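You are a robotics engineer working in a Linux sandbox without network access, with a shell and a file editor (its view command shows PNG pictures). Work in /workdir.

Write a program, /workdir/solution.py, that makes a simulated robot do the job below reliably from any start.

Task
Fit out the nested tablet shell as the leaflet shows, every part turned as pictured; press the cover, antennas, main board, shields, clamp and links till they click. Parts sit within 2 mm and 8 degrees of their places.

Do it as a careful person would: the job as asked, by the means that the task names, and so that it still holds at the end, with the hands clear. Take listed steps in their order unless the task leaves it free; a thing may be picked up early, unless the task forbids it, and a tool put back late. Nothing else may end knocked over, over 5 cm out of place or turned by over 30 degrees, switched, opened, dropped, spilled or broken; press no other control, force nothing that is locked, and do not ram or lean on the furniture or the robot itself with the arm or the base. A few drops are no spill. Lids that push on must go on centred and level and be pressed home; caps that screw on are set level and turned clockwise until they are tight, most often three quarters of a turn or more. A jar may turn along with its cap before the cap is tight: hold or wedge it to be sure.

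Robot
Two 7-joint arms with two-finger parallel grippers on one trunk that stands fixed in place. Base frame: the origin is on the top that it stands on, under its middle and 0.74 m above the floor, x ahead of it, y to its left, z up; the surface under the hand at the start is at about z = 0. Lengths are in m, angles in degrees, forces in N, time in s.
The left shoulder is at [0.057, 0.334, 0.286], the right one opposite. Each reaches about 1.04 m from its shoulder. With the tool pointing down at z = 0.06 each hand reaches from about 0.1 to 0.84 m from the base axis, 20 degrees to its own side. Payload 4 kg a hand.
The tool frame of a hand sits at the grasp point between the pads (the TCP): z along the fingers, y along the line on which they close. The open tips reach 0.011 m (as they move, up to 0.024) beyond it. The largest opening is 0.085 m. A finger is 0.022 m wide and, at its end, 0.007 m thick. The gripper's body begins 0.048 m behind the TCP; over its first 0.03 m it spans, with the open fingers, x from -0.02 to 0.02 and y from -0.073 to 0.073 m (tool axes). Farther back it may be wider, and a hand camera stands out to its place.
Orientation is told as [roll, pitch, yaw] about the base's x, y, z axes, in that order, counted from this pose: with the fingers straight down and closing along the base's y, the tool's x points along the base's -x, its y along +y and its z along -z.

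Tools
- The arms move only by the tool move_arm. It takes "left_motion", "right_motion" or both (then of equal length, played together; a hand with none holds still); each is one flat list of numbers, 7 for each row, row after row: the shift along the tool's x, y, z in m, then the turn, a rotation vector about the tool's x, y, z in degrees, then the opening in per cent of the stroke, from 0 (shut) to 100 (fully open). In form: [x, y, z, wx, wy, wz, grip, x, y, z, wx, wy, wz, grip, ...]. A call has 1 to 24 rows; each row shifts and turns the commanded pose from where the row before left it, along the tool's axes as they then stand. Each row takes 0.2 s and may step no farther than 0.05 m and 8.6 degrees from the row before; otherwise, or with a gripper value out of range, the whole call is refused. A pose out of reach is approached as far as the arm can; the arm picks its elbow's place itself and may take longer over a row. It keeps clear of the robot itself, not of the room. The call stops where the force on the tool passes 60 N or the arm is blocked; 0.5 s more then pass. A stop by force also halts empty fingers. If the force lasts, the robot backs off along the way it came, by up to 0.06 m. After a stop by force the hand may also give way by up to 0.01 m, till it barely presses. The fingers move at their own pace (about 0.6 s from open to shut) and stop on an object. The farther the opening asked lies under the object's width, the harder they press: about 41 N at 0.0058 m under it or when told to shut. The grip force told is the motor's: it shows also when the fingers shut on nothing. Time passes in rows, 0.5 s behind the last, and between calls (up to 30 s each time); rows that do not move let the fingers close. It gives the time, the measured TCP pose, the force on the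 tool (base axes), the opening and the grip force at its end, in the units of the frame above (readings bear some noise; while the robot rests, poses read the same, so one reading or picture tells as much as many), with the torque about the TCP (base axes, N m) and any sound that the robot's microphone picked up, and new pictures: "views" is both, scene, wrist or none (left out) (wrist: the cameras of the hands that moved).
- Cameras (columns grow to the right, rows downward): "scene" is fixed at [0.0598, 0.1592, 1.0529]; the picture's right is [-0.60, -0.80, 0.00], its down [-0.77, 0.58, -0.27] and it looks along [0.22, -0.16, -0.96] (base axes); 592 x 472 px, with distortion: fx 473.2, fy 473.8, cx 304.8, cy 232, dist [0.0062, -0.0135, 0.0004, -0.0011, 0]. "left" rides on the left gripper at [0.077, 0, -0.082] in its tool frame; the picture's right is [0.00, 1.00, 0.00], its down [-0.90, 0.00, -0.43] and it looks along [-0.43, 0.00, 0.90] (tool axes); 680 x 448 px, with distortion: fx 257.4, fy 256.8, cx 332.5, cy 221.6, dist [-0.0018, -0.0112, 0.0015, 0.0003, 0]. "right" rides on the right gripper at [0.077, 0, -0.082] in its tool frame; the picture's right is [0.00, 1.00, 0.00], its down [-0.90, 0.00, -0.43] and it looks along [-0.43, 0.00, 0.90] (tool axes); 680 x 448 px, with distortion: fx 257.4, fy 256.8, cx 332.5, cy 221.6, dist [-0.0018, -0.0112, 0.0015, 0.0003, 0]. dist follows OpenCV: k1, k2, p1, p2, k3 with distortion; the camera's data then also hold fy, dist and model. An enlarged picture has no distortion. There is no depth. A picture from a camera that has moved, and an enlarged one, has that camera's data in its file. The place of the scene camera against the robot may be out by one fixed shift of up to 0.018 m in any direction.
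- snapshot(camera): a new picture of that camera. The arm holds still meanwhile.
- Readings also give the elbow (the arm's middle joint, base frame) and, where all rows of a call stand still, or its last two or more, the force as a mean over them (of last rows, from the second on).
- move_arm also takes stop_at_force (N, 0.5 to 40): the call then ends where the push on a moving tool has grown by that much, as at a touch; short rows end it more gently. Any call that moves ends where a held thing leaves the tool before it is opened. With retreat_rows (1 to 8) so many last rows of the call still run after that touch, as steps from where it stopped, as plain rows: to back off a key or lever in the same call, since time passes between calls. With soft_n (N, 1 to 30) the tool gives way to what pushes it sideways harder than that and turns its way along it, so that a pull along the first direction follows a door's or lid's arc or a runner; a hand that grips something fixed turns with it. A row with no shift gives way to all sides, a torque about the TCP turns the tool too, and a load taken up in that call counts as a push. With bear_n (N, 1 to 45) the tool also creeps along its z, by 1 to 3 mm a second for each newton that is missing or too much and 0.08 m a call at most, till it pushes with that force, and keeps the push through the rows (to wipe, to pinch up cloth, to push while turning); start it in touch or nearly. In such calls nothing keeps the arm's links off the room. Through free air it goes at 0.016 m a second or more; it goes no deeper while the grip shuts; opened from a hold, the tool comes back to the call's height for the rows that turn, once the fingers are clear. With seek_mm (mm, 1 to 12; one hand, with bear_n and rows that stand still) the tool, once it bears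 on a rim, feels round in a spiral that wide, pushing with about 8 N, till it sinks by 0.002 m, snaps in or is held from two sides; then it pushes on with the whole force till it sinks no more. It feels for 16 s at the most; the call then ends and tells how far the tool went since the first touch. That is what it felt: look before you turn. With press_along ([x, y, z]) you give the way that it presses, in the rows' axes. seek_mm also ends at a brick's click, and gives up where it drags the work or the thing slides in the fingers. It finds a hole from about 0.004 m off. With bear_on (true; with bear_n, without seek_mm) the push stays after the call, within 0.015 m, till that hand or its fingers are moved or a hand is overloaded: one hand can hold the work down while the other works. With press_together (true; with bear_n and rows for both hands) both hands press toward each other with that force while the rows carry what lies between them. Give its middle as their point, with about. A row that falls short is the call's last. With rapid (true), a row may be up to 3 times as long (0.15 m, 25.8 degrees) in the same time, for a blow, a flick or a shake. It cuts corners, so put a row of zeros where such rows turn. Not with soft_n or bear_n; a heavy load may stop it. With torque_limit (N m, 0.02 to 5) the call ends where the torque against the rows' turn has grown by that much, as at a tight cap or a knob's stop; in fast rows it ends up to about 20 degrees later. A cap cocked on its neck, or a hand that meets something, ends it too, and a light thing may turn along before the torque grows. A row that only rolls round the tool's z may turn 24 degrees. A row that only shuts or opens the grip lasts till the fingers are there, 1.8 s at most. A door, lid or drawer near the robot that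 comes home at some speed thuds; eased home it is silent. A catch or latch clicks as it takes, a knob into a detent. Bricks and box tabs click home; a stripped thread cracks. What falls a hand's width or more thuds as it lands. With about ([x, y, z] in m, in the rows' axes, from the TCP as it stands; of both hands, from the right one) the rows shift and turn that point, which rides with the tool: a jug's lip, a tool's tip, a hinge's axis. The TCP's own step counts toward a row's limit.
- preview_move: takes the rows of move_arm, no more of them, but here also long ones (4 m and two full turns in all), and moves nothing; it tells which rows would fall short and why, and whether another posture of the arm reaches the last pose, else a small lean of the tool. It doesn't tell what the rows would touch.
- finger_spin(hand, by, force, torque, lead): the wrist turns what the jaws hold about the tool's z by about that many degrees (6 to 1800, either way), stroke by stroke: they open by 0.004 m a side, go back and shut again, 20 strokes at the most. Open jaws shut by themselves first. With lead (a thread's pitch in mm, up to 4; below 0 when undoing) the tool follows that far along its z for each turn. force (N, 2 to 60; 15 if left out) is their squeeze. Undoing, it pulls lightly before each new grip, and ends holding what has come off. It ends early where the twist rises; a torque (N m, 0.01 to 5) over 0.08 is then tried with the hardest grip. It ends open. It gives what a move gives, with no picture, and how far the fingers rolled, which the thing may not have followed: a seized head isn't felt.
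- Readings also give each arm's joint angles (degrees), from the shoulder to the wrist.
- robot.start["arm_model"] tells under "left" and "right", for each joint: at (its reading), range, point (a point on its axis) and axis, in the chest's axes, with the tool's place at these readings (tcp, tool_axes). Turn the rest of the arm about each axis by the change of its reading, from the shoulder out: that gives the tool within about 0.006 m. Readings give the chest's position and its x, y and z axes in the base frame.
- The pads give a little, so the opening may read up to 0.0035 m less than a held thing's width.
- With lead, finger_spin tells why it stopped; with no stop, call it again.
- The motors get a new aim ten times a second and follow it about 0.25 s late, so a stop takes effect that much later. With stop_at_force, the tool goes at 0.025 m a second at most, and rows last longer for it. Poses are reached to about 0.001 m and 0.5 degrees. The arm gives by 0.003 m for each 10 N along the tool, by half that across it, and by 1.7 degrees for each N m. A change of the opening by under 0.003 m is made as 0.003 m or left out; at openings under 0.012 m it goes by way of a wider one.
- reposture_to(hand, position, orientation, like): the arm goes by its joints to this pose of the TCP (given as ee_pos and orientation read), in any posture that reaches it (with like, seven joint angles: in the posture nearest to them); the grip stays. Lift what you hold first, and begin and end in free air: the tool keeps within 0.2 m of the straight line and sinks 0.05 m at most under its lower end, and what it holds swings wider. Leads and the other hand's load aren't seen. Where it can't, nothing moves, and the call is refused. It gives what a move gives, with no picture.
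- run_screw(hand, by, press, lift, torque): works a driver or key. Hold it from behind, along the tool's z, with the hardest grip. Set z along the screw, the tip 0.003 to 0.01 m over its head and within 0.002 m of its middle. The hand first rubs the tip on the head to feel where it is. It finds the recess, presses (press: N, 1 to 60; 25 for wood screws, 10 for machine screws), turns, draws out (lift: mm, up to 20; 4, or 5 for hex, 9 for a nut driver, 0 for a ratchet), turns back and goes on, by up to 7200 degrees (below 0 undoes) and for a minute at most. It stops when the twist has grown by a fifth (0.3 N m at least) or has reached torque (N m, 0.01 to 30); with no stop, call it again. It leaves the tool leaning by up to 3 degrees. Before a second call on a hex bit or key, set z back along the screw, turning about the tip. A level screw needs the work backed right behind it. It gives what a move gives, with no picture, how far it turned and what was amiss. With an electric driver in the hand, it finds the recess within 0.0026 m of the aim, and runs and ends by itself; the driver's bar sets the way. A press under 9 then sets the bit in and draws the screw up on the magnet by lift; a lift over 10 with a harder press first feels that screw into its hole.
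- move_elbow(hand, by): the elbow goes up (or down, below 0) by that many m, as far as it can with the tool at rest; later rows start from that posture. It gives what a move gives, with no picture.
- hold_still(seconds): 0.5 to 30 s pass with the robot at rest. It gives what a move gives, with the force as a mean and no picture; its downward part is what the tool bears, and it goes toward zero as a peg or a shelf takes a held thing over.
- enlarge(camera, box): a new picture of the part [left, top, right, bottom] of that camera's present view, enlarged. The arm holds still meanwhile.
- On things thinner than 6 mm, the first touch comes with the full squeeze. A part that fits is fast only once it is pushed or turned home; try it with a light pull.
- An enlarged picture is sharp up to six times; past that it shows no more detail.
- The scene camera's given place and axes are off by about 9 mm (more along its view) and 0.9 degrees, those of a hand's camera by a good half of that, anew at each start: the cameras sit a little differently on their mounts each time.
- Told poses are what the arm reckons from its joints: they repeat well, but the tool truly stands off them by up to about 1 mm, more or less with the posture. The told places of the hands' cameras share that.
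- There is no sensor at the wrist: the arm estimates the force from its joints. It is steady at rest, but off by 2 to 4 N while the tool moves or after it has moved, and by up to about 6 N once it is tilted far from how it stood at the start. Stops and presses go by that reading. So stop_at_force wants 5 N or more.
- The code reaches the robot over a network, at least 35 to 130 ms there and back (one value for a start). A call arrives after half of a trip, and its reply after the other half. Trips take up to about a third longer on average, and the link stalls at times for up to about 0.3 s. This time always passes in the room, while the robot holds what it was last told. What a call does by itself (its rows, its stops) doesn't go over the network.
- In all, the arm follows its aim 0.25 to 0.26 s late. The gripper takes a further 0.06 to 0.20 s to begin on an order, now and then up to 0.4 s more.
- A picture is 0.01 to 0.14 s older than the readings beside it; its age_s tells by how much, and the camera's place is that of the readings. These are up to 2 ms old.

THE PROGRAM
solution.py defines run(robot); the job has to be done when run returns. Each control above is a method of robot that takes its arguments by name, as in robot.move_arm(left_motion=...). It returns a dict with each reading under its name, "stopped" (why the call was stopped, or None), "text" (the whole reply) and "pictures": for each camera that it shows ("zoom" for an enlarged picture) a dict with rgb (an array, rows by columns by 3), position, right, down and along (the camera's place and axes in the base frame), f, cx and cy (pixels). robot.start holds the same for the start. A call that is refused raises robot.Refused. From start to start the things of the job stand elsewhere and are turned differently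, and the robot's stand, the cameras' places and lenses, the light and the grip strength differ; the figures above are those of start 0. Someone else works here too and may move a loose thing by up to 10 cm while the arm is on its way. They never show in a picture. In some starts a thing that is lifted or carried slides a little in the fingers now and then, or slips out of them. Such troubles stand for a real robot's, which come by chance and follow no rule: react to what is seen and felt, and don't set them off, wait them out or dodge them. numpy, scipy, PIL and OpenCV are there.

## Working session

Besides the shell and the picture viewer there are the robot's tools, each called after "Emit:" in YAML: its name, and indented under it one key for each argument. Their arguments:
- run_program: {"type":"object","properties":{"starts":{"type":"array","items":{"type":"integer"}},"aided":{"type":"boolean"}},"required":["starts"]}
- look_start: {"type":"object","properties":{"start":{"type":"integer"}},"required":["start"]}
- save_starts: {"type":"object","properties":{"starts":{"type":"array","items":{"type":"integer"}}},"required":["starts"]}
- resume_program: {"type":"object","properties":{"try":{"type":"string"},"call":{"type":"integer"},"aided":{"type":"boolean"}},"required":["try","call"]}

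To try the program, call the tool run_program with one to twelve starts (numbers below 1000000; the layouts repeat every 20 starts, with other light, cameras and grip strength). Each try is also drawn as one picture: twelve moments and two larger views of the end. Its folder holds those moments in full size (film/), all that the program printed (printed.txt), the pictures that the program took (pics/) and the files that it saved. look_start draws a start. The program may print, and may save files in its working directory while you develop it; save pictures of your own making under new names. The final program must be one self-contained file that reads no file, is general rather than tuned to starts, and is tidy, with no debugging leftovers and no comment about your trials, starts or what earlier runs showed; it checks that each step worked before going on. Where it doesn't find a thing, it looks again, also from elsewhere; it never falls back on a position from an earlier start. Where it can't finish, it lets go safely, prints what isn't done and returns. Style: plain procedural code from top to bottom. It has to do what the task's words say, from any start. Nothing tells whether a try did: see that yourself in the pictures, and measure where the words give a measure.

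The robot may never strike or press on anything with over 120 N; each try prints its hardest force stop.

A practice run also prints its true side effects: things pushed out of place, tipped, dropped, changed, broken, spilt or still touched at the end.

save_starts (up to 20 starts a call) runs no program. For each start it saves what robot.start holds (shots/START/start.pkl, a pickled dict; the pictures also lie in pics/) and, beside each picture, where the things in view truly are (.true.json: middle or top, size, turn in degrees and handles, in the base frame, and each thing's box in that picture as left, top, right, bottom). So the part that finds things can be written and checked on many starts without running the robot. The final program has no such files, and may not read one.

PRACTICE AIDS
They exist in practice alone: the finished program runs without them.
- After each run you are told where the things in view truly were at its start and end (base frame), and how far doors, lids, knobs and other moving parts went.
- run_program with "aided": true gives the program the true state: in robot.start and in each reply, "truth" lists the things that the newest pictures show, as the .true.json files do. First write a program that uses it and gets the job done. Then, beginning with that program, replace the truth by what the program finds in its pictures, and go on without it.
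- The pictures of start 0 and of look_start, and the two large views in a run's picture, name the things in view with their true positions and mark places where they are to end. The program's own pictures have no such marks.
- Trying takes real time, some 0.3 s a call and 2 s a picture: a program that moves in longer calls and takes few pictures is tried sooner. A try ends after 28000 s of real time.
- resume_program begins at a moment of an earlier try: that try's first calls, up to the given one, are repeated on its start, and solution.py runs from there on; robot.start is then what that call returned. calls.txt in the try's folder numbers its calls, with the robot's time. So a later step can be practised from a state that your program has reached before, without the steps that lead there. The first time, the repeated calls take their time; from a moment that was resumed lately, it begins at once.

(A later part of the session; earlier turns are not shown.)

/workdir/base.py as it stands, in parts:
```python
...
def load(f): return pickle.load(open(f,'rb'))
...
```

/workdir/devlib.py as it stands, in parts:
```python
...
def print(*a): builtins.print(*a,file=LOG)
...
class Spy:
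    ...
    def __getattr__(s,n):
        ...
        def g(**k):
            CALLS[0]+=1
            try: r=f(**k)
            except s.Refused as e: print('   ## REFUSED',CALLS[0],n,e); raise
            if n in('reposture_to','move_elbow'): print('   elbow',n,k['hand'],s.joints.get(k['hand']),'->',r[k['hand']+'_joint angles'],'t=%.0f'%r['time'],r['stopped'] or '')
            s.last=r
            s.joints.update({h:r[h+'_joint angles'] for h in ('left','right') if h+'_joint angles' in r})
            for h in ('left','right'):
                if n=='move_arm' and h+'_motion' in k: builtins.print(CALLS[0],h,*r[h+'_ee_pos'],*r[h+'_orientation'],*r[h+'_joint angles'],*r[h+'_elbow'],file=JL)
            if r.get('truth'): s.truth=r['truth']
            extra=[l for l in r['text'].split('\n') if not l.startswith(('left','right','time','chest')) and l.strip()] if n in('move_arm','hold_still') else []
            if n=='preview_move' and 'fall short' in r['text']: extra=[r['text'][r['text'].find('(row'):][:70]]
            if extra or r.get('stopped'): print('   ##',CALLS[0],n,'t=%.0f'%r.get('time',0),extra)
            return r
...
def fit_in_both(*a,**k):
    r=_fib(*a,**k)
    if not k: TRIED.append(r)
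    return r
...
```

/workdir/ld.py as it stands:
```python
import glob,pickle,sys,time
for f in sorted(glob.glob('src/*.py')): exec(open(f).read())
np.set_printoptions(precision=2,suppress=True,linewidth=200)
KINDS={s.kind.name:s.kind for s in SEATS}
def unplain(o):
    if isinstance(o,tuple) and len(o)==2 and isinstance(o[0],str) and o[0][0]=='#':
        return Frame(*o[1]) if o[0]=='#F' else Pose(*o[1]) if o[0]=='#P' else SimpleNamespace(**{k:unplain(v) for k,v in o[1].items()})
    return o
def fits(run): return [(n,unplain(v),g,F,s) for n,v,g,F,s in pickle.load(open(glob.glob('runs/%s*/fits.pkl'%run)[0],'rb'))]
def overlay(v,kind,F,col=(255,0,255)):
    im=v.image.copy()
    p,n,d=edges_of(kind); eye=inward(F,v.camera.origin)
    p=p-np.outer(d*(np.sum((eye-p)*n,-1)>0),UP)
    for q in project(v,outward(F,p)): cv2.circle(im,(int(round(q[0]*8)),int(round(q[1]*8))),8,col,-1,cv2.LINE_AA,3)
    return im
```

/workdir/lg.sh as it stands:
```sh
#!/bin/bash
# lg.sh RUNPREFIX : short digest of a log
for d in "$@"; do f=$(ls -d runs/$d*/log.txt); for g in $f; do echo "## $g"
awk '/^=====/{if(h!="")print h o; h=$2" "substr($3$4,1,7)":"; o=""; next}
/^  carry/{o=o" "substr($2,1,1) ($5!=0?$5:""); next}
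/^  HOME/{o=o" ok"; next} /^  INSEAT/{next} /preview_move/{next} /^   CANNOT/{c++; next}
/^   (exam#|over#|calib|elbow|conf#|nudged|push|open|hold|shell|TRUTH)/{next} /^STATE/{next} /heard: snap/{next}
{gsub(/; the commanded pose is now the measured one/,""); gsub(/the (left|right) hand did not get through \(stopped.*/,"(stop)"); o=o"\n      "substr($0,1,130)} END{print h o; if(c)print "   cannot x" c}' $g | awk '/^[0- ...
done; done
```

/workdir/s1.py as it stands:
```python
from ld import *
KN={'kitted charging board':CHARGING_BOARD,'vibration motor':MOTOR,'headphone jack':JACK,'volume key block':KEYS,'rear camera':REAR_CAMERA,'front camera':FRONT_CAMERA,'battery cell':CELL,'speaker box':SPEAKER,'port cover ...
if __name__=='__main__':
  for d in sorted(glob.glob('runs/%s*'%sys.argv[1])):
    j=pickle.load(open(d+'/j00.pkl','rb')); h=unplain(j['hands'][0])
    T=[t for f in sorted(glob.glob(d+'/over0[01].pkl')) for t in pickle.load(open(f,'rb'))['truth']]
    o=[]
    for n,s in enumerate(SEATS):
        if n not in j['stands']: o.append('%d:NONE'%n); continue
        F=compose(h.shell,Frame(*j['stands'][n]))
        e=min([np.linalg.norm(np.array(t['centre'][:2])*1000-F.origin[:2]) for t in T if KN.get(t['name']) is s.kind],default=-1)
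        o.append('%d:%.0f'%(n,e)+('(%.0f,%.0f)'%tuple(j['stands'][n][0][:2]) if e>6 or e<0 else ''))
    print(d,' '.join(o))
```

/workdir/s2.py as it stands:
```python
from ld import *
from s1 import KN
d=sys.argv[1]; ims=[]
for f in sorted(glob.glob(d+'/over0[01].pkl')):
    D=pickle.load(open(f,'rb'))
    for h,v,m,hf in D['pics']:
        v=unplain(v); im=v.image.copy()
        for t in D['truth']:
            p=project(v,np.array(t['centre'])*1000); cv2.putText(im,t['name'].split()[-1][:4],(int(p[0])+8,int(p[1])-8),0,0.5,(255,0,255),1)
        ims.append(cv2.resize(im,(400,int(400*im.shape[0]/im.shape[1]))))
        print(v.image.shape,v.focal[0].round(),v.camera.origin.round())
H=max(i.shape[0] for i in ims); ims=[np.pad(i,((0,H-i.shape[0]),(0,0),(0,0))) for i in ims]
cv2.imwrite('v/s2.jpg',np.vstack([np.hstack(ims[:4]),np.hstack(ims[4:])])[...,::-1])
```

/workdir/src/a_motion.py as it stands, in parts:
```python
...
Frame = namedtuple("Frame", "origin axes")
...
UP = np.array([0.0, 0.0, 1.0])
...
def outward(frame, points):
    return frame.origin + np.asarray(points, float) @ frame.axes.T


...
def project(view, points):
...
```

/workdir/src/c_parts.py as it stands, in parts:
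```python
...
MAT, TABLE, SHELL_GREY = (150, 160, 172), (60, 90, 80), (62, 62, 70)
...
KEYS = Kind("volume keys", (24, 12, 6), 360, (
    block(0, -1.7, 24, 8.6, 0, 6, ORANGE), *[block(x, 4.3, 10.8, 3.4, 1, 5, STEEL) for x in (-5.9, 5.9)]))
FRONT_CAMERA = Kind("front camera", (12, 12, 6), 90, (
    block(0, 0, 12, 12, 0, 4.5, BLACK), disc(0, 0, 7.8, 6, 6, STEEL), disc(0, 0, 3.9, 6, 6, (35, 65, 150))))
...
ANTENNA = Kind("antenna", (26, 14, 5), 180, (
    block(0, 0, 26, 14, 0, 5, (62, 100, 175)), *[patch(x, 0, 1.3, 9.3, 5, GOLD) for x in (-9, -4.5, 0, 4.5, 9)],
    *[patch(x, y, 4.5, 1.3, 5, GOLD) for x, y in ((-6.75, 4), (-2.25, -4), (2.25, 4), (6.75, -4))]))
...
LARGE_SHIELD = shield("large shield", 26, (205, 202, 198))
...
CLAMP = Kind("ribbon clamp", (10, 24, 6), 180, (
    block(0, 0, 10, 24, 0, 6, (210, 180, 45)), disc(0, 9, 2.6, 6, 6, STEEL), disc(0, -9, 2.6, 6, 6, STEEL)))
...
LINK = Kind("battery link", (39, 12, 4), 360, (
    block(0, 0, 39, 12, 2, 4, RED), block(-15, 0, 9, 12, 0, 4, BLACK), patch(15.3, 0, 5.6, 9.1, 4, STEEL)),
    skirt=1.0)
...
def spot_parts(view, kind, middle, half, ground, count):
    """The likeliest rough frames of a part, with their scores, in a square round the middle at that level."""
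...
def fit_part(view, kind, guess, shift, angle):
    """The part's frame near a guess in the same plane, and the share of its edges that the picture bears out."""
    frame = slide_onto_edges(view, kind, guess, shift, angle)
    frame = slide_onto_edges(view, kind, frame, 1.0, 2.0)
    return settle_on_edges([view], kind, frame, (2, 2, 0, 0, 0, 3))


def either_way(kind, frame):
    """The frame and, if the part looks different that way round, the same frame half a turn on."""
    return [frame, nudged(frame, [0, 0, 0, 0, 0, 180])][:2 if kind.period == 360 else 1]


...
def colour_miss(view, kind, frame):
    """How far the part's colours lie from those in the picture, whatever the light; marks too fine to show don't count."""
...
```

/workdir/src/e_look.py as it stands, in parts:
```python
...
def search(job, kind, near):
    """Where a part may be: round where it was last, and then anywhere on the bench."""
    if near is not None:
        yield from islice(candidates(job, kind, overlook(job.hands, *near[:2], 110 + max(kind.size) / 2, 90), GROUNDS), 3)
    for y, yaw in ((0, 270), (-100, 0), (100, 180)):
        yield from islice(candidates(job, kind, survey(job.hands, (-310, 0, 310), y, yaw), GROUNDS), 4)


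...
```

```bash
cd /workdir; ./lg.sh 031 | cut -c1-330
```

```text
## runs/031_start21/log.txt
0 chargin: r
        NOT HOME
      no hand can take the charging board from there; looking elsewhere
      no hand can take the charging board from there; looking elsewhere
      no hand can take the charging board from there; looking elsewhere
      no hand can take the charging board from there; looking elsewhere
      no hand can take the charging board from there; looking elsewhere
      no hand can take the charging board from there; looking elsewhere
      no hand can take the charging board from there; looking elsewhere
      no hand can take the charging board from there; looking elsewhere
      no hand can take the charging board from there; looking elsewhere
      no hand can take the charging board from there; looking elsewhere
      no hand can take the charging board from there; looking elsewhere
      no hand can take the charging board from there; looking elsewhere
        GAVE UP the charging board could not be fitted
1:l; 2:l; 3:l; 4:l; 5:l; 
6 volumek:
      no hand can take the volume keys from there; looking elsewhere
      no hand can take the volume keys from there; looking elsewhere
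      no hand can take the volume keys from there; looking elsewhere
      no hand can take the volume keys from there; looking elsewhere
      no hand can take the volume keys from there; looking elsewhere
      no hand can take the volume keys from there; looking elsewhere
      no hand can take the volume keys from there; looking elsewhere
      no hand can take the volume keys from there; looking elsewhere
      no hand can take the volume keys from there; looking elsewhere
      no hand can take the volume keys from there; looking elsewhere
      no hand can take the volume keys from there; looking elsewhere
      no hand can take the volume keys from there; looking elsewhere
      no hand can take the volume keys from there; looking elsewhere
      no hand can take the volume keys from there; looking elsewhere
        GAVE UP the volume keys could not be fitted
7:l-25; 8:r; 9:r10; 10:r; 11:l; 12:l; 13:l; 
14 ribbonc:
      the ribbon clamp is not there; looking elsewhere l10 ok
15:l; 16:l; 17:l5; 18:l; 
      All parts are fitted.
      END real 3006s
   cannot x36
## runs/031_start40/log.txt
0:r; 1:l; 2:l; 3:l; 4:l; 5:l; 6:l15; 7:r; 8:r; 9:l; 10:r; 11:l; 12:l; 13:l; 
14 ribbonc:
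      the ribbon clamp is not there; looking elsewhere r-15 ok
15:r; 16:r; 17:l; 18:l; 
      All parts are fitted.
      END real 2146s
   cannot x2
## runs/031_start42/log.txt
0:r; 1:l; 2:l; 3:l5; 4:l; 5:l; 6:r15; 7:l; 8:r; 9:l; 10:l; 11:l10; 
12 largesh:
      no hand can take the large shield from there; looking elsewhere
      no hand can take the large shield from there; looking elsewhere
      no hand can take the large shield from there; looking elsewhere
      no hand can take the large shield from there; looking elsewhere
      no hand can take the large shield from there; looking elsewhere
      no hand can take the large shield from there; looking elsewhere
      no hand can take the large shield from there; looking elsewhere
      no hand can take the large shield from there; looking elsewhere
      no hand can take the large shield from there; looking elsewhere
      no hand can take the large shield from there; looking elsewhere
      no hand can take the large shield from there; looking elsewhere
      no hand can take the large shield from there; looking elsewhere
      no hand can take the large shield from there; looking elsewhere
      no hand can take the large shield from there; looking elsewhere
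        GAVE UP the large shield could not be fitted
13:l; 
14 ribbonc:
      the ribbon clamp is not there; looking elsewhere
      the ribbon clamp is not there; looking elsewhere l ok
15:l; 16:r; 17:l; 18:l; 
      All parts are fitted.
      END real 2431s
   cannot x4
## runs/031_start43/log.txt
0:r25; 1:r25; 2:r-5; 3:r-20; 
4 motor: r-15
        SLID 18 [-0.   -1.75] sup0 0.48 sup 0.74 gap 12.0 ok
5 headpho: r5
        REST [19. 31.  0.] -45 r ok
6 volumek:
      no hand can take the volume keys from there; looking elsewhere r ok
7:r; 8:r; 9:r; 10:l; 11:l; 12:l; 13:l; 14:r; 15:r; 
16 battery: r
        REST [19. 31.  4.] 0 l ok
17:l; 18:l-5; 
      All parts are fitted.
      END real 1909s
   cannot x1
## runs/031_start44/log.txt
0:r; 1:l; 2:l; 3:l; 4:l; 5:l; 6:l; 7:l-15; 8:r10; 9:l10; 10:l-15; 11:l; 12:l; 13:l10; 14:l; 15:l; 16:r; 17:l; 
18 battery: l5
      the fingers did not close on the battery link; trying again
         ## 1080 move_arm t=1235 ['stopped in row 1 (left hand): the held thing left the tool'] l5
        REST [-381.73   52.45   -1.5 ] -19 l5 ok
      All parts are fitted.
      END real 1891s
   cannot x2
## runs/031_start45/log.txt
0:r; 1:l; 2:l; 3:l; 4:l; 5:l5; 6:l; 7:r5; 8:r; 9:r; 10:r; 11:l; 
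12 largesh:
      no hand can take the large shield from there; looking elsewhere
      no hand can take the large shield from there; looking elsewhere
      no hand can take the large shield from there; looking elsewhere
      the large shield is not there; looking elsewhere
      no hand can take the large shield from there; looking elsewhere
      the large shield is not there; looking elsewhere
      no hand can take the large shield from there; looking elsewhere
      the large shield is not there; looking elsewhere
      no hand can take the large shield from there; looking elsewhere
      the large shield is not there; looking elsewhere
      no hand can take the large shield from there; looking elsewhere
      the large shield is not there; looking elsewhere
      no hand can take the large shield from there; looking elsewhere
      the large shield is not there; looking elsewhere
        GAVE UP the large shield could not be fitted
13:l; 
14 ribbonc:
      the ribbon clamp is not there; looking elsewhere l-15 ok
15:l; 
16 battery: l
         ## 1146 move_arm t=1523 ['stopped in row 4 (left hand): the held thing left the tool']
      (stop) l ok
17:l; 18:l; 
      All parts are fitted.
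      END real 2437s
   cannot x14
## runs/031_start46/log.txt
0:r; 1:r15; 2:l5; 
3 speaker:
         ## 236 move_arm t=286 ['stops so far: 1', "stopped in row 10 (left hand): the arm was blocked (arm near the robot's body)"]
      (stop)
         ## 237 move_arm t=286 ['stops so far: 1']
         ## 242 move_arm t=292 ['stops so far: 1']
         ## 243 move_arm t=295 ['stops so far: 1']
         ## 244 hold_still t=296 ['stops so far: 1']
         ## 246 hold_still t=297 ['stops so far: 1']
         ## 248 hold_still t=298 ['stops so far: 1']
         ## 250 hold_still t=299 ['stops so far: 1']
         ## 252 move_arm t=306 ['stops so far: 1']
         ## 253 move_arm t=312 ['stops so far: 1']
         ## 254 move_arm t=313 ['stops so far: 1']
         ## 264 move_arm t=323 ['stops so far: 1']
         ## 265 move_arm t=324 ['stops so far: 1']
         ## 266 hold_still t=325 ['stops so far: 1']
         ## 269 move_arm t=327 ['stops so far: 1']
         ## 270 hold_still t=328 ['stops so far: 1'] l
         ## 274 move_arm t=332 ['stops so far: 1']
         ## 275 move_arm t=333 ['stops so far: 1']
         ## 276 hold_still t=334 ['stops so far: 1']
         ## 278 move_arm t=335 ['stops so far: 1']
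         ## 279 move_arm t=336 ['stops so far: 1']
         ## 280 move_arm t=337 ['stops so far: 1']
         ## 281 move_arm t=338 ['stops so far: 1']
         ## 282 move_arm t=340 ['stops so far: 1']
         ## 283 move_arm t=341 ['stops so far: 1']
         ## 284 move_arm t=344 ['stops so far: 1']
         ## 285 move_arm t=345 ['stops so far: 1']
         ## 286 hold_still t=346 ['stops so far: 1']
         ## 288 hold_still t=347 ['stops so far: 1']
         ## 290 move_arm t=349 ['stops so far: 1']
         ## 291 move_arm t=349 ['stops so far: 1']
         ## 292 move_arm t=350 ['stops so far: 1']
         ## 293 move_arm t=352 ['stops so far: 1']
         ## 294 move_arm t=352 ['stops so far: 1']
         ## 295 move_arm t=354 ['stops so far: 1']
         ## 296 move_arm t=355 ['stops so far: 1']
         ## 298 move_arm t=356 ['stops so far: 1']
         ## 299 move_arm t=357 ['stops so far: 1']
         ## 300 hold_still t=358 ['stops so far: 1']
         ## 303 move_arm t=360 ['stops so far: 1']
         ## 304 hold_still t=361 ['stops so far: 1']
         ## 306 hold_still t=362 ['stops so far: 1']
         ## 309 move_arm t=364 ['stops so far: 1']
         ## 310 move_arm t=364 ['stops so far: 1']
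         ## 311 move_arm t=366 ['stops so far: 1']
         ## 312 move_arm t=366 ['stops so far: 1']
         ## 313 move_arm t=368 ['stops so far: 1']
         ## 314 move_arm t=370 ['stops so far: 1'] ok
4 motor:
         ## 322 move_arm t=374 ['stops so far: 1']
         ## 323 hold_still t=375 ['stops so far: 1']
         ## 328 move_arm t=376 ['stops so far: 1']
         ## 329 hold_still t=377 ['stops so far: 1'] l
         ## 333 move_arm t=382 ['stops so far: 1']
         ## 334 move_arm t=382 ['stops so far: 1']
         ## 335 hold_still t=383 ['stops so far: 1']
         ## 337 move_arm t=384 ['stops so far: 1']
         ## 338 move_arm t=386 ['stops so far: 1']
         ## 339 move_arm t=387 ['stops so far: 1']
         ## 340 move_arm t=388 ['stops so far: 1']
         ## 341 move_arm t=392 ['stops so far: 1']
         ## 342 move_arm t=394 ['stops so far: 1']
         ## 343 hold_still t=395 ['stops so far: 1']
         ## 345 hold_still t=396 ['stops so far: 1']
         ## 347 move_arm t=397 ['stops so far: 1']
         ## 348 move_arm t=398 ['stops so far: 1']
         ## 349 move_arm t=399 ['stops so far: 1']
         ## 350 move_arm t=399 ['stops so far: 1']
         ## 351 move_arm t=400 ['stops so far: 1']
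         ## 352 move_arm t=401 ['stops so far: 1']
         ## 353 move_arm t=402 ['stops so far: 1']
         ## 354 move_arm t=402 ['stops so far: 1']
         ## 355 move_arm t=403 ['stops so far: 1']
         ## 356 move_arm t=404 ['stops so far: 1']
         ## 357 move_arm t=406 ['stops so far: 1']
         ## 358 move_arm t=406 ['stops so far: 1']
         ## 359 move_arm t=407 ['stops so far: 1']
         ## 360 move_arm t=409 ['stops so far: 1']
         ## 362 move_arm t=410 ['stops so far: 1']
         ## 363 move_arm t=411 ['stops so far: 1']
         ## 364 hold_still t=412 ['stops so far: 1']
         ## 367 move_arm t=414 ['stops so far: 1']
         ## 368 hold_still t=415 ['stops so far: 1']
         ## 370 hold_still t=416 ['stops so far: 1']
         ## 373 move_arm t=419 ['stops so far: 1']
         ## 374 move_arm t=420 ['stops so far: 1']
         ## 375 move_arm t=421 ['stops so far: 1']
         ## 376 move_arm t=422 ['stops so far: 1']
         ## 377 move_arm t=424 ['stops so far: 1'] ok
5 headpho:
         ## 383 move_arm t=430 ['stops so far: 1']
         ## 384 move_arm t=432 ['stops so far: 1']
         ## 385 hold_still t=433 ['stops so far: 1']
         ## 388 move_arm t=434 ['stops so far: 1']
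         ## 389 hold_still t=435 ['stops so far: 1'] l10
         ## 393 move_arm t=438 ['stops so far: 1']
         ## 394 move_arm t=439 ['stops so far: 1']
         ## 395 hold_still t=440 ['stops so far: 1']
         ## 397 move_arm t=441 ['stops so far: 1']
         ## 398 move_arm t=442 ['stops so far: 1']
         ## 399 move_arm t=443 ['stops so far: 1']
         ## 400 move_arm t=445 ['stops so far: 1']
         ## 401 move_arm t=450 ['stops so far: 1']
         ## 402 move_arm t=451 ['stops so far: 1']
         ## 403 hold_still t=452 ['stops so far: 1']
         ## 405 hold_still t=453 ['stops so far: 1']
         ## 407 move_arm t=454 ['stops so far: 1']
         ## 408 move_arm t=456 ['stops so far: 1']
         ## 409 move_arm t=456 ['stops so far: 1']
         ## 410 move_arm t=457 ['stops so far: 1']
         ## 411 move_arm t=459 ['stops so far: 1']
         ## 413 move_arm t=460 ['stops so far: 1']
         ## 414 move_arm t=461 ['stops so far: 1']
         ## 415 hold_still t=462 ['stops so far: 1']
         ## 418 move_arm t=463 ['stops so far: 1']
         ## 419 hold_still t=464 ['stops so far: 1']
         ## 421 hold_still t=466 ['stops so far: 1']
         ## 424 move_arm t=469 ['stops so far: 1']
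         ## 425 move_arm t=470 ['stops so far: 1']
         ## 426 move_arm t=471 ['stops so far: 1']
         ## 427 move_arm t=472 ['stops so far: 1']
         ## 428 move_arm t=473 ['stops so far: 1']
         ## 429 move_arm t=475 ['stops so far: 1'] ok
6 volumek:
         ## 430 move_arm t=476 ['stops so far: 1']
         ## 431 move_arm t=480 ['stops so far: 1']
         ## 434 move_arm t=484 ['stops so far: 1']
         ## 435 hold_still t=485 ['stops so far: 1']
         ## 438 move_arm t=486 ['stops so far: 1']
         ## 439 hold_still t=488 ['stops so far: 1'] r5
         ## 442 move_arm t=490 ['stops so far: 1']
         ## 443 move_arm t=491 ['stops so far: 1']
         ## 444 hold_still t=492 ['stops so far: 1']
         ## 446 move_arm t=493 ['stops so far: 1']
         ## 447 move_arm t=494 ['stops so far: 1']
         ## 448 move_arm t=496 ['stops so far: 1']
         ## 449 move_arm t=497 ['stops so far: 1']
         ## 450 move_arm t=502 ['stops so far: 1']
         ## 451 move_arm t=504 ['stops so far: 1']
         ## 452 move_arm t=505 ['stops so far: 1']
         ## 453 hold_still t=506 ['stops so far: 1']
         ## 455 hold_still t=507 ['stops so far: 1']
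         ## 457 move_arm t=508 ['stops so far: 1']
         ## 458 move_arm t=509 ['stops so far: 1']
         ## 459 move_arm t=510 ['stops so far: 1']
         ## 460 move_arm t=511 ['stops so far: 1']
         ## 461 move_arm t=512 ['stops so far: 1']
         ## 462 move_arm t=513 ['stops so far: 1']
         ## 463 move_arm t=514 ['stops so far: 1']
         ## 464 move_arm t=516 ['stops so far: 1']
         ## 466 move_arm t=517 ['stops so far: 1']
         ## 467 move_arm t=518 ['stops so far: 1']
         ## 468 hold_still t=519 ['stops so far: 1']
         ## 471 move_arm t=520 ['stops so far: 1']
         ## 472 hold_still t=522 ['stops so far: 1']
         ## 474 hold_still t=523 ['stops so far: 1']
         ## 477 move_arm t=526 ['stops so far: 1']
         ## 478 move_arm t=527 ['stops so far: 1']
         ## 479 move_arm t=528 ['stops so far: 1']
         ## 480 move_arm t=530 ['stops so far: 1']
         ## 481 move_arm t=531 ['stops so far: 1'] ok
7 frontca:
         ## 482 move_arm t=533 ['stops so far: 1']
         ## 483 move_arm t=538 ['stops so far: 1']
         ## 487 move_arm t=545 ['stops so far: 1']
         ## 488 hold_still t=546 ['stops so far: 1']
         ## 491 move_arm t=547 ['stops so far: 1']
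         ## 492 hold_still t=548 ['stops so far: 1'] l-10
         ## 495 move_arm t=552 ['stops so far: 1']
         ## 496 move_arm t=553 ['stops so far: 1']
         ## 497 hold_still t=554 ['stops so far: 1']
         ## 499 move_arm t=555 ['stops so far: 1']
         ## 500 move_arm t=556 ['stops so far: 1']
< truncated lines 306-655 >
...hing holds it back); trying again
         ## 748 move_arm t=782 ['stops so far: 1']
         ## 749 move_arm t=783 ['stops so far: 1']
      the right hand did not get through (something holds it back); trying again
         ## 750 move_arm t=784 ['stops so far: 1']
         ## 751 move_arm t=785 ['stops so far: 1']
      the right hand did not get through (something holds it back); trying again
         ## 752 move_arm t=786 ['stops so far: 1']
         ## 753 move_arm t=786 ['stops so far: 1']
      the right hand did not get through (something holds it back); trying again
         ## 754 move_arm t=787 ['stops so far: 1']
         ## 755 move_arm t=788 ['stops so far: 1']
      the right hand did not get through (something holds it back); trying again
         ## 756 move_arm t=789 ['stops so far: 1']
         ## 757 move_arm t=790 ['stops so far: 1']
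      the right hand did not get through (something holds it back); trying again
         ## 758 move_arm t=790 ['stops so far: 1']
         ## 759 move_arm t=791 ['stops so far: 1']
      the right hand did not get through (something holds it back); trying again
         ## 760 move_arm t=792 ['stops so far: 1']
         ## 761 move_arm t=793 ['stops so far: 1']
      the right hand did not get through (something holds it back); trying again
         ## 762 move_arm t=793 ['stops so far: 1']
         ## 763 move_arm t=794 ['stops so far: 1']
      the right hand did not get through (something holds it back); trying again
         ## 764 move_arm t=795 ['stops so far: 1']
         ## 765 move_arm t=796 ['stops so far: 1']
      the right hand did not get through (something holds it back); trying again
         ## 766 move_arm t=796 ['stops so far: 1']
         ## 767 move_arm t=797 ['stops so far: 1']
      the right hand did not get through (something holds it back); trying again
         ## 768 move_arm t=798 ['stops so far: 1']
        GAVE UP the battery cell could not be fitted
16 battery:
         ## 769 move_arm t=800 ['stops so far: 1']
      the right hand did not get through (something holds it back); trying again
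         ## 770 move_arm t=800 ['stops so far: 1']
         ## 771 move_arm t=801 ['stops so far: 1']
      the right hand did not get through (something holds it back); trying again
         ## 772 move_arm t=802 ['stops so far: 1']
         ## 773 move_arm t=803 ['stops so far: 1']
      the right hand did not get through (something holds it back); trying again
         ## 774 move_arm t=804 ['stops so far: 1']
         ## 775 move_arm t=804 ['stops so far: 1']
      the right hand did not get through (something holds it back); trying again
         ## 776 move_arm t=805 ['stops so far: 1']
         ## 777 move_arm t=806 ['stops so far: 1']
      the right hand did not get through (something holds it back); trying again
         ## 778 move_arm t=807 ['stops so far: 1']
         ## 779 move_arm t=808 ['stops so far: 1']
      the right hand did not get through (something holds it back); trying again
         ## 780 move_arm t=808 ['stops so far: 1']
         ## 781 move_arm t=809 ['stops so far: 1']
      the right hand did not get through (something holds it back); trying again
         ## 782 move_arm t=810 ['stops so far: 1']
         ## 783 move_arm t=811 ['stops so far: 1']
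      the right hand did not get through (something holds it back); trying again
         ## 784 move_arm t=811 ['stops so far: 1']
         ## 785 move_arm t=812 ['stops so far: 1']
      the right hand did not get through (something holds it back); trying again
         ## 786 move_arm t=813 ['stops so far: 1']
         ## 787 move_arm t=814 ['stops so far: 1']
      the right hand did not get through (something holds it back); trying again
         ## 788 move_arm t=815 ['stops so far: 1']
         ## 789 move_arm t=815 ['stops so far: 1']
      the right hand did not get through (something holds it back); trying again
         ## 790 move_arm t=816 ['stops so far: 1']
         ## 791 move_arm t=817 ['stops so far: 1']
      the right hand did not get through (something holds it back); trying again
         ## 792 move_arm t=818 ['stops so far: 1']
         ## 793 move_arm t=818 ['stops so far: 1']
      the right hand did not get through (something holds it back); trying again
         ## 794 move_arm t=819 ['stops so far: 1']
         ## 795 move_arm t=820 ['stops so far: 1']
      the right hand did not get through (something holds it back); trying again
         ## 796 move_arm t=821 ['stops so far: 1']
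        GAVE UP the battery cell could not be fitted
17 battery:
         ## 797 move_arm t=822 ['stops so far: 1']
      the right hand did not get through (something holds it back); trying again
         ## 798 move_arm t=823 ['stops so far: 1']
         ## 799 move_arm t=824 ['stops so far: 1']
      the right hand did not get through (something holds it back); trying again
         ## 800 move_arm t=825 ['stops so far: 1']
         ## 801 move_arm t=826 ['stops so far: 1']
      the right hand did not get through (something holds it back); trying again
         ## 802 move_arm t=826 ['stops so far: 1']
         ## 803 move_arm t=827 ['stops so far: 1']
      the right hand did not get through (something holds it back); trying again
         ## 804 move_arm t=828 ['stops so far: 1']
         ## 805 move_arm t=829 ['stops so far: 1']
      the right hand did not get through (something holds it back); trying again
         ## 806 move_arm t=829 ['stops so far: 1']
         ## 807 move_arm t=830 ['stops so far: 1']
      the right hand did not get through (something holds it back); trying again
         ## 808 move_arm t=831 ['stops so far: 1']
         ## 809 move_arm t=832 ['stops so far: 1']
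      the right hand did not get through (something holds it back); trying again
         ## 810 move_arm t=832 ['stops so far: 1']
         ## 811 move_arm t=833 ['stops so far: 1']
      the right hand did not get through (something holds it back); trying again
         ## 812 move_arm t=834 ['stops so far: 1']
         ## 813 move_arm t=835 ['stops so far: 1']
      the right hand did not get through (something holds it back); trying again
         ## 814 move_arm t=836 ['stops so far: 1']
         ## 815 move_arm t=836 ['stops so far: 1']
      the right hand did not get through (something holds it back); trying again
         ## 816 move_arm t=837 ['stops so far: 1']
         ## 817 move_arm t=838 ['stops so far: 1']
      the right hand did not get through (something holds it back); trying again
         ## 818 move_arm t=839 ['stops so far: 1']
         ## 819 move_arm t=840 ['stops so far: 1']
      the right hand did not get through (something holds it back); trying again
         ## 820 move_arm t=840 ['stops so far: 1']
         ## 821 move_arm t=841 ['stops so far: 1']
      the right hand did not get through (something holds it back); trying again
         ## 822 move_arm t=842 ['stops so far: 1']
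         ## 823 move_arm t=843 ['stops so far: 1']
      the right hand did not get through (something holds it back); trying again
         ## 824 move_arm t=844 ['stops so far: 1']
        GAVE UP the battery link could not be fitted
18 battery:
         ## 825 move_arm t=845 ['stops so far: 1']
      the right hand did not get through (something holds it back); trying again
         ## 826 move_arm t=846 ['stops so far: 1']
         ## 827 move_arm t=846 ['stops so far: 1']
      the right hand did not get through (something holds it back); trying again
         ## 828 move_arm t=847 ['stops so far: 1']
         ## 829 move_arm t=848 ['stops so far: 1']
      the right hand did not get through (something holds it back); trying again
         ## 830 move_arm t=849 ['stops so far: 1']
         ## 831 move_arm t=850 ['stops so far: 1']
      the right hand did not get through (something holds it back); trying again
         ## 832 move_arm t=850 ['stops so far: 1']
         ## 833 move_arm t=851 ['stops so far: 1']
      the right hand did not get through (something holds it back); trying again
         ## 834 move_arm t=852 ['stops so far: 1']
         ## 835 move_arm t=853 ['stops so far: 1']
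      the right hand did not get through (something holds it back); trying again
         ## 836 move_arm t=854 ['stops so far: 1']
         ## 837 move_arm t=854 ['stops so far: 1']
      the right hand did not get through (something holds it back); trying again
         ## 838 move_arm t=855 ['stops so far: 1']
         ## 839 move_arm t=856 ['stops so far: 1']
      the right hand did not get through (something holds it back); trying again
         ## 840 move_arm t=857 ['stops so far: 1']
         ## 841 move_arm t=858 ['stops so far: 1']
      the right hand did not get through (something holds it back); trying again
         ## 842 move_arm t=858 ['stops so far: 1']
         ## 843 move_arm t=859 ['stops so far: 1']
      the right hand did not get through (something holds it back); trying again
         ## 844 move_arm t=860 ['stops so far: 1']
         ## 845 move_arm t=861 ['stops so far: 1']
      the right hand did not get through (something holds it back); trying again
         ## 846 move_arm t=861 ['stops so far: 1']
         ## 847 move_arm t=862 ['stops so far: 1']
      the right hand did not get through (something holds it back); trying again
         ## 848 move_arm t=863 ['stops so far: 1']
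         ## 849 move_arm t=864 ['stops so far: 1']
      the right hand did not get through (something holds it back); trying again
         ## 850 move_arm t=864 ['stops so far: 1']
         ## 851 move_arm t=865 ['stops so far: 1']
      the right hand did not get through (something holds it back); trying again
         ## 852 move_arm t=866 ['stops so far: 1']
        GAVE UP the battery link could not be fitted
      All parts are fitted.
         ## 853 move_arm t=867 ['stops so far: 1']
         ## 854 move_arm t=868 ['stops so far: 1']
      The right hand stays where it is: the right hand did not get through (something holds it back)
         ## 855 move_arm t=868 ['stops so far: 1']
         ## 856 move_arm t=869 ['stops so far: 1']
         ## 857 move_arm t=870 ['stops so far: 1']
         ## 858 move_arm t=871 ['stops so far: 1']
      CRASH Traceback (most recent call last):
        File "solution.py", line 1544, in dev_run
          for h,v,_,_ in overlook(JOB[0].hands,0,0,125,0)[:1]: cv2.imwrite('end.jpg',close_view(h,outward(h.shell,corners(125,80))).imag
                         ~~~~~~~~^^^^^^^^^^^^^^^^^^^^^^^^
        File "solution.py", line 1549, in overlook
          r=_ov(hands,x,y,half,yaw)
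        File "solution.py", line 1009, in overlook
          take_turn(hand, hands)
          ~~~~~~~~~^^^^^^^^^^^^^
        File "solution.py", line 317, in take_turn
          park(each)
          ~~~~^^^^^^
        File "solution.py", line 299, in park
          go(hand, at_height(hand.pose, max(hand.pose.position[2], 110.0)))
          ~~^^^^^^^^^^^^^^^^^^^^^^^^^^^^^^^^^^^^^^^^^^^^^^^^^^^^^^^^^^^^^^^
        File "solution.py", line 1459, in go
          c=CALLS[0]; _go(hand,goal,step,**k)
                      ~~~^^^^^^^^^^^^^^^^^^^^
        File "solution.py", line 251, in go
          raise Trouble(f"the {hand.name} hand did not get through ({reply['stopped'] or 'something holds it back'})")
      <run_path>.Trouble: the right hand did not get through (something holds it back)
      
   cannot x25
## runs/031_start47/log.txt
0:r; 1:l; 2:l; 3:r; 4:l; 
5 headpho: l
      the left hand did not get through (something holds it back); trying again
         ## 395 move_arm t=472 ["stopped in row 3 (left hand): the force on the tool changed by as much as was asked; the commanded pose ok
6:l10; 7:l-10; 8:r; 9:l; 10:l; 11:l10; 12:l; 13:l; 
14 ribbonc:
      the ribbon clamp is not there; looking elsewhere l ok
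15:r; 16:r; 17:l; 18:l; 
      All parts are fitted.
      END real 2151s
## runs/031_start48/log.txt
0:r-30; 1:r-25; 2:r; 
3 speaker: r-20
        SLID 14 [-0.  -2.5] sup0 0.57 sup 0.69 gap 20.1
        OFFSEAT [ 0.03 -2.62 -0.36] -0.5 tilt 0.1 l5 ok
4:r-15; 5:r; 6:r-5; 7:r; 8:r; 9:r; 10:l; 11:l; 
12 largesh: l
        NOT HOME l
        NOT HOME l ok
13:l; 14:l; 15:r; 
16 battery: r-10
        REST [19. 31.  4.] 0 l ok
17:l; 18:l; 
      All parts are fitted.
      END real 1995s
   cannot x4
## runs/031_start50/log.txt
0:l; 1:l; 2:l; 3:l; 4:l; 5:l; 6:r10; 7:l-10; 
8 rearcam: l-10
        REST [19. 31.  0.] 0 l ok
9:l; 10:l-10; 11:l; 12:l; 
13 smallsh: l5
         ## 818 move_arm t=893 ['stopped in row 1 (left hand): the held thing left the tool']
      the fingers did not close on the small shield; trying again l-5
      the small shield has slipped in the fingers; trying again
      no hand can take the small shield from there; looking elsewhere l
      the fingers did not close on the small shield; trying again
      no hand can take the small shield from there; looking elsewhere l-5
      the fingers did not close on the small shield; trying again l
      the fingers did not close on the small shield; trying again l5
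         ## 1004 move_arm t=1182 ['stopped in row 1 (left hand): the held thing left the tool']
      the fingers did not close on the small shield; trying again
      no hand can take the small shield from there; looking elsewhere
      no hand can take the small shield from there; looking elsewhere
      no hand can take the small shield from there; looking elsewhere
      no hand can take the small shield from there; looking elsewhere
      no hand can take the small shield from there; looking elsewhere
      no hand can take the small shield from there; looking elsewhere
        GAVE UP the small shield could not be fitted
14 ribbonc:
      the ribbon clamp is not there; looking elsewhere
      the ribbon clamp is not there; looking elsewhere
      the ribbon clamp is not there; looking elsewhere
      the ribbon clamp is not there; looking elsewhere
      the ribbon clamp is not there; looking elsewhere l5
      the fingers do not get down beside the ribbon clamp; trying again
      no hand can take the ribbon clamp from there; looking elsewhere
      the ribbon clamp is not there; looking elsewhere
      no hand can take the ribbon clamp from there; looking elsewhere
      no hand can take the ribbon clamp from there; looking elsewhere l5
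      the fingers did not close on the ribbon clamp; trying again
      no hand can take the ribbon clamp from there; looking elsewhere
      the ribbon clamp is not there; looking elsewhere
      no hand can take the ribbon clamp from there; looking elsewhere
        GAVE UP the ribbon clamp could not be fitted
15:l; 16:l; 17:l; 
18 battery:
      the battery link is not there; looking elsewhere l
        REST [-371.84  -15.3    -1.5 ] 5 l5
      the fingers did not close on the battery link; trying again l-5 ok
      All parts are fitted.
      END real 3032s
```

```bash
cd /workdir && cat > lg.py <<'E'
import sys,glob,re
for a in sys.argv[1:]:
  for f in sorted(glob.glob('runs/%s*/log.txt'%a)):
    out=[]; cur=None; cannot=0; elbow=0
    for l in open(f):
        l=l.rstrip()
        if l.startswith('====='): cur=[l.split()[1]+':']; out.append(cur); continue
        if cur is None: cur=['pre:']; out.append(cur)
        t=None
        if l.startswith('  carry'): w=l.split(); t=w[1][0]+(w[4] if w[4]!='0' else '')
        elif l.startswith('  HOME'): t='ok'
        elif l.startswith('   CANNOT'): cannot+=1
        elif l.startswith('   elbow'): elbow+=1
        elif l.startswith('   ##'):
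            m=re.search(r"(stopped in row \d+ \(\w+ hand\): [^;'\"]*|REFUSED.*|heard: (?!snap)[^']*)",l)
            if m and 'preview' not in l: t='[%s %s]'%(l.split()[1],re.sub(r'stopped in row \d+ \((\w)\w+ hand\): the ',r'\1 ',m.group(1))[:45])
        elif l.startswith(('   ','STATE','  INSEAT','All parts')): pass
        else:
            t=re.sub(r'; (looking elsewhere|trying again)','',l.strip()); t=re.sub(r'the (charging board|port cover|speaker|motor|headphone jack|volume keys|\w+ camera|antenna|main board|\w+ shield|ribbon clamp|battery \w+) ?','',t)
            t='<'+re.sub(r'\s+',' ',t).replace('no hand can take from there','nohand').replace('the fingers ','').replace('is not there','notthere')[:60]+'>'
        if t:
            if cur[-1].split('*')[0]==t and len(t)>5: cur[-1]=t+'*%d'%(int((cur[-1].split('*')+['1'])[1])+1)
            else: cur.append(t)
    s=[]
    for c in out:
        if c==['pre:']: continue
        s.append(c[0]+c[1] if len(c)==3 and c[2]=='ok' else '\n   '+' '.join(c)[:420]+'\n  ')
    print('##',f.split('/')[1],'cannot',cannot,'elbow',elbow,' '.join(s).replace('\n   \n   ','\n   ')[:1800])
E
printf '#!/bin/bash\npython3 lg.py "$@"\n' > lg.sh
sed -i "s/if not l.startswith(('left','right','time','chest')) and l.strip()/if not l.startswith(('left','right','time','chest','stops so far')) and l.strip()/" devlib.py
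cat > sh.sh <<'E'
#!/bin/bash
# sh.sh RUN_START STEP [maxlines]: log of one step
awk -v n=$2 '/^=====/{on=($2==n)} on' runs/$1*/log.txt | grep -v "stops so far: 1'\]\|^STATE\|TRUTH" | sed 's/; the commanded pose is now the measured one//; s/  */ /g' | cut -c1-${4:-150} | head -${3:-30}
E
chmod +x sh.sh; ./sh.sh 031_start21 0 22; ./sh.sh 031_start21 6 8 260;  ./sh.sh 031_start42 12 6 260; ./sh.sh 031_start45 12 8 260
```

```text
===== 0 charging board
 exam#0 r sup 0.96/1 [402. 97.] z 12.2 yaw -18 tilt 1.4 moved 2.8 | true [-0.1 0.3 1.3] tilt 0
 carry right grip 0 0 [ 0. 0. -1.2] drop 4.0 d 309
 conf#1 sup 0.89 [-0.72 0.02]
 nudged 2 [-0.19 0.48 0.09] F [0.2 0. 0.3]
 push [ 0.11 0.08 -0.11] F [ 1.7 -0.5 -1.3]
 open 39.0 gap 44.1 sq 17.7 F [ 1.1 -0.7 -0.8] t=185.0
 hold 2 [0. 0.] sup0 0.73 sup 0.73 gap 44.1
 shell 6 [ 0.24 0.19 -0.1 ] 0.01
 nudged 5 [ 0.29 0.08 -0.1 ] F [ 0. -0.6 0.2]
 push [0.59 0.58 2.4 ] F [ 1.3 -1.7 5.6]
 nudged 1 [-0.01 0.18 -0.3 ] F [ 0.5 -1. -1.3]
 push [ 0.09 -0.02 2.5 ] F [-0.1 -1.9 5.2]
 open 50.0 gap 50.1 sq 0.0 F [ 0.5 -1.1 0.2] t=209.7
 exam#3 r sup 0.91/1 [103.8 -0.1] z 14.9 yaw 0 tilt 2.6 moved 1.3 | true [ 0.3 -0.3 1.6] tilt 12
 shell 7 [ 0.04 -0.16 0.22] -0.03
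 INSEAT [ 1.17 0.08 -0.72] 0.1 tilt 0.1
 nudged 1 [0.28 0.45 0.3 ] F [ 1.4 -0.1 0.7]
 push [-0.12 0.65 4.3 ] F [ 0.5 -1.8 10.4]
 NOT HOME
 exam#4 r sup 0.97/1 [102.3 -0.2] z 13.2 yaw 0 tilt 0.7 moved 1.4 | true [ 0.5 -0.6 0.3] tilt 0
no hand can take the charging board from there; looking elsewhere
===== 6 volume keys
 exam#36 l sup 0.87/1 [372.3 -43.1] z 13.4 yaw 68 tilt 2.9 moved 1.0 | true [ 0.8 -0.3 -0.4] tilt 0
no hand can take the volume keys from there; looking elsewhere
 ## 619 preview_move t=0 ['(row 2: the arm would meet the other arm; short by 0.038 m and 24.0 de']
 CANNOT left J [59.6, 68.3, -51.5, 49.7, 47.8, 78.3, 14.5] -> ([ 202. -292. 183.] yaw -0 lean 0 d 667 az -78) .. ([ 202. -292. 183.] yaw -0 lean 0 d 667 az -78)
 ## 620 preview_move t=0 ['(row 1: the arm would meet the other arm; short by 0.015 m and 3.0 deg']
 CANNOT left J [59.6, 68.3, -51.5, 49.7, 47.8, 78.3, 14.5] -> ([ 209. -309. 183.] yaw 45 lean 0 d 685 az -77) .. ([ 209. -309. 183.] yaw 45 lean 0 d 685 az -77)
 over#13 left at 372 -43 z 183
===== 12 large shield
 exam#49 l sup 0.64/30 [437.3 -1. ] z 13.9 yaw -177 tilt 1.7 moved 3.9 | true [130.2 775.9 -3.4] tilt 0
no hand can take the large shield from there; looking elsewhere
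 elbow reposture_to left [2.8, 16.7, 37.8, 56.9, -10.8, 109.5, 30.3] -> [-18.6, 15.3, 3.2, 56.5, -0.8, 108.5, 21.5] t=848 
 over#5 right at 437 -1 z 186
 exam#50 r sup 0.65/30 [436.8 5.9] z 13.2 yaw -177 tilt 0.7 moved 1.2 | true [131.2 776. -2.7] tilt 0
===== 12 large shield
 exam#48 l sup 0.66/30 [285.6 -17.8] z 14.0 yaw 168 tilt 0.9 moved 4.1 | true [ 76.9 570.3 -3.5] tilt 0
no hand can take the large shield from there; looking elsewhere
 over#2 left at 286 -18 z 186
 exam#49 r sup 0.65/30 [286.1 -19.8] z 13.8 yaw 168 tilt 1.3 moved 8.6 | true [ 76.9 570.5 -3.3] tilt 0
no hand can take the large shield from there; looking elsewhere
 over#3 right at 286 -20 z 186
 exam#50 r sup 0.62/30 [406.3 -53.7] z 13.1 yaw 164 tilt 3.9 moved 0.7 | true [110.6 690.7 -2.6] tilt 0
```

```bash
cd /workdir && cat > s6.py <<'E'
from ld import *
import collections
T=collections.defaultdict(list); Fa=collections.defaultdict(list)
for f in sorted(f for a in sys.argv[1:] for f in glob.glob('runs/%s*/rec*.pkl'%a)):
    D=pickle.load(open(f,'rb'))
    if D['tag']!='exam': continue
    F=Frame(*D['F']); kind=KINDS[D['kind']]; views=[unplain(v) for v in D['views']]
    mid=outward(F,UP*kind.size[2]/2); t=min(D['truth'],key=lambda t:np.linalg.norm(np.array(t['centre'])*1000-mid),default=None)
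    e=np.linalg.norm(np.array(t['centre'])*1000-mid) if t else 99
    s,F=fit_in_both(views,kind,[F,F],1.0,2.0); cm=min(colour_miss(v,kind,F) for v in views)
    (T if e<5 or kind in(LINK,ANTENNA) and s>0.8 else Fa)[kind.name].append((s,cm,f[14:16]+'/'+f[-7:-4]))
for k in KINDS:
    a=sorted(T[k]); b=sorted(Fa[k])[::-1]
    print('%-15s n%d med %.2f cm %.2f/%.2f low'%(k,len(a),np.median([x[0] for x in a]),np.median([x[1] for x in a]),max(x[1] for x in a)),' '.join('%.2f(%s)'%(x[0],x[2]) for x in a[:3]),'| false',' '.join('%.2f/%.2f(%s)'%x for x in b[:3]))
E
time python3 s6.py 031; python3 s1.py 031 | sed 's/ [0-9]*:[0-3]\b//g; s/ 1[78]:-1([^)]*)//g'
```

```text
charging board  n32 med 0.95 cm 0.08/0.12 low 0.86(48/003) 0.87(43/003) 0.90(45/000) | false 
port cover      n20 med 0.94 cm 0.05/0.08 low 0.83(43/004) 0.88(21/016) 0.89(45/004) | false 
speaker         n42 med 0.98 cm 0.06/0.10 low 0.95(48/016) 0.97(48/019) 0.97(40/011) | false 
motor           n20 med 0.95 cm 0.08/0.13 low 0.89(43/019) 0.90(42/016) 0.91(46/019) | false 
headphone jack  n21 med 0.97 cm 0.08/0.14 low 0.93(48/027) 0.94(40/023) 0.94(43/020) | false 
volume keys     n33 med 0.89 cm 0.09/0.11 low 0.80(40/024) 0.83(21/039) 0.84(21/041) | false 0.65/0.19(43/027)
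front camera    n20 med 1.00 cm 0.10/0.15 low 0.95(45/031) 0.97(47/028) 0.97(21/053) | false 
rear camera     n19 med 0.99 cm 0.11/0.18 low 0.93(42/036) 0.95(47/035) 0.96(50/035) | false 
antenna         n36 med 1.00 cm 0.11/0.19 low 0.92(40/036) 0.95(47/036) 0.96(48/044) | false 
main board      n18 med 0.82 cm 0.08/0.11 low 0.68(21/066) 0.70(40/044) 0.72(40/047) | false 
large shield    n18 med 1.00 cm 0.01/0.07 low 0.97(40/048) 0.98(43/052) 0.98(47/048) | false 0.66/0.03(45/056) 0.65/0.03(45/054) 0.65/0.09(45/048)
small shield    n17 med 1.00 cm 0.12/0.19 low 0.99(48/067) 0.99(40/052) 1.00(44/055) | false 0.89/0.26(50/064) 0.87/0.00(50/068) 0.85/0.15(50/063)
ribbon clamp    n16 med 0.96 cm 0.12/0.18 low 0.87(43/060) 0.88(48/068) 0.89(42/069) | false 0.76/0.33(50/082) 0.70/0.31(50/088) 0.70/0.34(50/084)
battery cell    n39 med 0.92 cm 0.07/0.19 low 0.76(48/072) 0.77(50/097) 0.78(48/076) | false 
battery link    n36 med 0.98 cm 0.07/0.12 low 0.82(44/074) 0.93(44/072) 0.96(48/086) | false 0.70/0.07(50/109) 0.62/0.40(50/114) 0.61/0.40(50/111)
runs/031_start21 7:NONE 9:64(-318,-37) 10:NONE 14:765(375,-46)
runs/031_start40 7:NONE 9:NONE 10:NONE 14:696(326,15)
runs/031_start42 0:6(407,70) 1:5 2:5 3:5 4:4 5:5 6:7(432,-70) 7:NONE 10:60(-340,17) 12:785(436,3) 14:777(362,4) 15:5 16:6
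runs/031_start43 0:4 1:4 2:5 3:4 4:5 5:5 6:85(331,-8) 9:62(-325,-107) 16:4
runs/031_start44 9:62(-303,-26)
runs/031_start45 8:4 9:63(-288,-68) 12:577(287,-22) 14:573(211,-22)
runs/031_start46 0:4 1:4 5:4 6:4 10:61(-328,-30) 14:651(250,-54)
runs/031_start47 7:NONE 9:NONE 10:NONE 14:756(353,26)
runs/031_start48 5:4 9:61(-263,-60)
runs/031_start50 9:62(-268,-53)
real	0m49.314s
user	0m46.252s
sys	0m1.243s
```

```bash
cd /workdir && python3 s2.py runs/031_start40 >/dev/null; cp v/s2.jpg v/s2a.jpg; python3 s2.py runs/031_start45 > /dev/null; python3 -c "
import cv2,numpy as np
a=cv2.imread('v/s2a.jpg');b=cv2.imread('v/s2.jpg'); cv2.imwrite('v/s2.jpg',np.vstack([a[:a.shape[0]//2],b[:b.shape[0]//2]]))"
cat > s3.py <<'E'
from ld import *
from s1 import KN
import collections
R=collections.defaultdict(list)
for d in sorted(glob.glob('runs/031*')):
  for f in sorted(glob.glob(d+'/over0[01].pkl')):
    D=pickle.load(open(f,'rb'))
    for t in D['truth']:
        kind=KN.get(t['name'])
        if kind not in (CLAMP,ANTENNA,FRONT_CAMERA,LARGE_SHIELD,KEYS): continue
        c=np.array(t['centre'])*1000
        for h,v,m,hf in D['pics']:
            if np.abs(c-m)[:2].max()>hf: continue
            v=unplain(v); h=unplain(h)
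            p=project(v,c)
            if not(10<p[0]<670 and 10<p[1]<440): R[kind.name].append('out'); continue
            sc,F=spot_parts(v,kind,np.array([c[0],c[1],13-kind.skirt]),12,MAT,1)[0]
            b=max([(lambda r:(r[1]-2*colour_miss(v,kind,r[0]),r[1],colour_miss(v,kind,r[0])))(fit_part(v,kind,g,2.0,7.0)) for g in either_way(kind,F)])
            R[kind.name].append('%.2f/%.2f/%.2f'%(sc,b[1],b[2]))
for k,v in R.items(): print(k,' '.join(v))
E
python3 s3.py
```

```text
front camera 0.35/0.37/0.58 0.38/0.27/0.59 0.44/0.37/0.58 0.70/0.73/0.27 0.44/0.60/0.33 0.48/0.93/0.28 0.40/0.59/0.34 0.39/0.33/0.62 0.79/0.39/0.33 0.70/0.55/0.30
ribbon clamp 0.57/0.36/0.43 0.67/0.42/0.37 0.62/0.71/0.44 0.92/0.39/0.23 0.82/0.73/0.45 0.83/0.68/0.35 0.83/0.77/0.44 0.68/0.56/0.60 0.83/0.97/0.65 0.92/0.62/0.23
large shield 0.57/0.59/0.02 0.67/0.74/0.03 0.51/0.54/0.02 0.84/0.79/0.03 0.66/0.36/0.02 0.68/0.31/0.08 0.73/0.42/0.01 0.61/0.78/0.07 0.86/0.97/0.06 0.85/0.61/0.01
antenna 0.33/0.46/0.51 0.30/0.37/0.63 0.58/0.68/0.34 0.81/0.84/0.17 0.65/0.41/0.17 0.58/0.70/0.07 0.66/0.37/0.20 0.32/0.34/0.54 0.81/0.40/0.17 0.59/0.42/0.24
volume keys 0.97/0.64/0.11 0.97/0.37/0.04 0.92/0.25/0.03 0.88/0.46/0.16 0.93/0.47/0.07 0.94/0.30/0.03 0.92/0.26/0.04 0.96/0.30/0.04 0.89/0.67/0.19 0.98/0.44/0.10
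```

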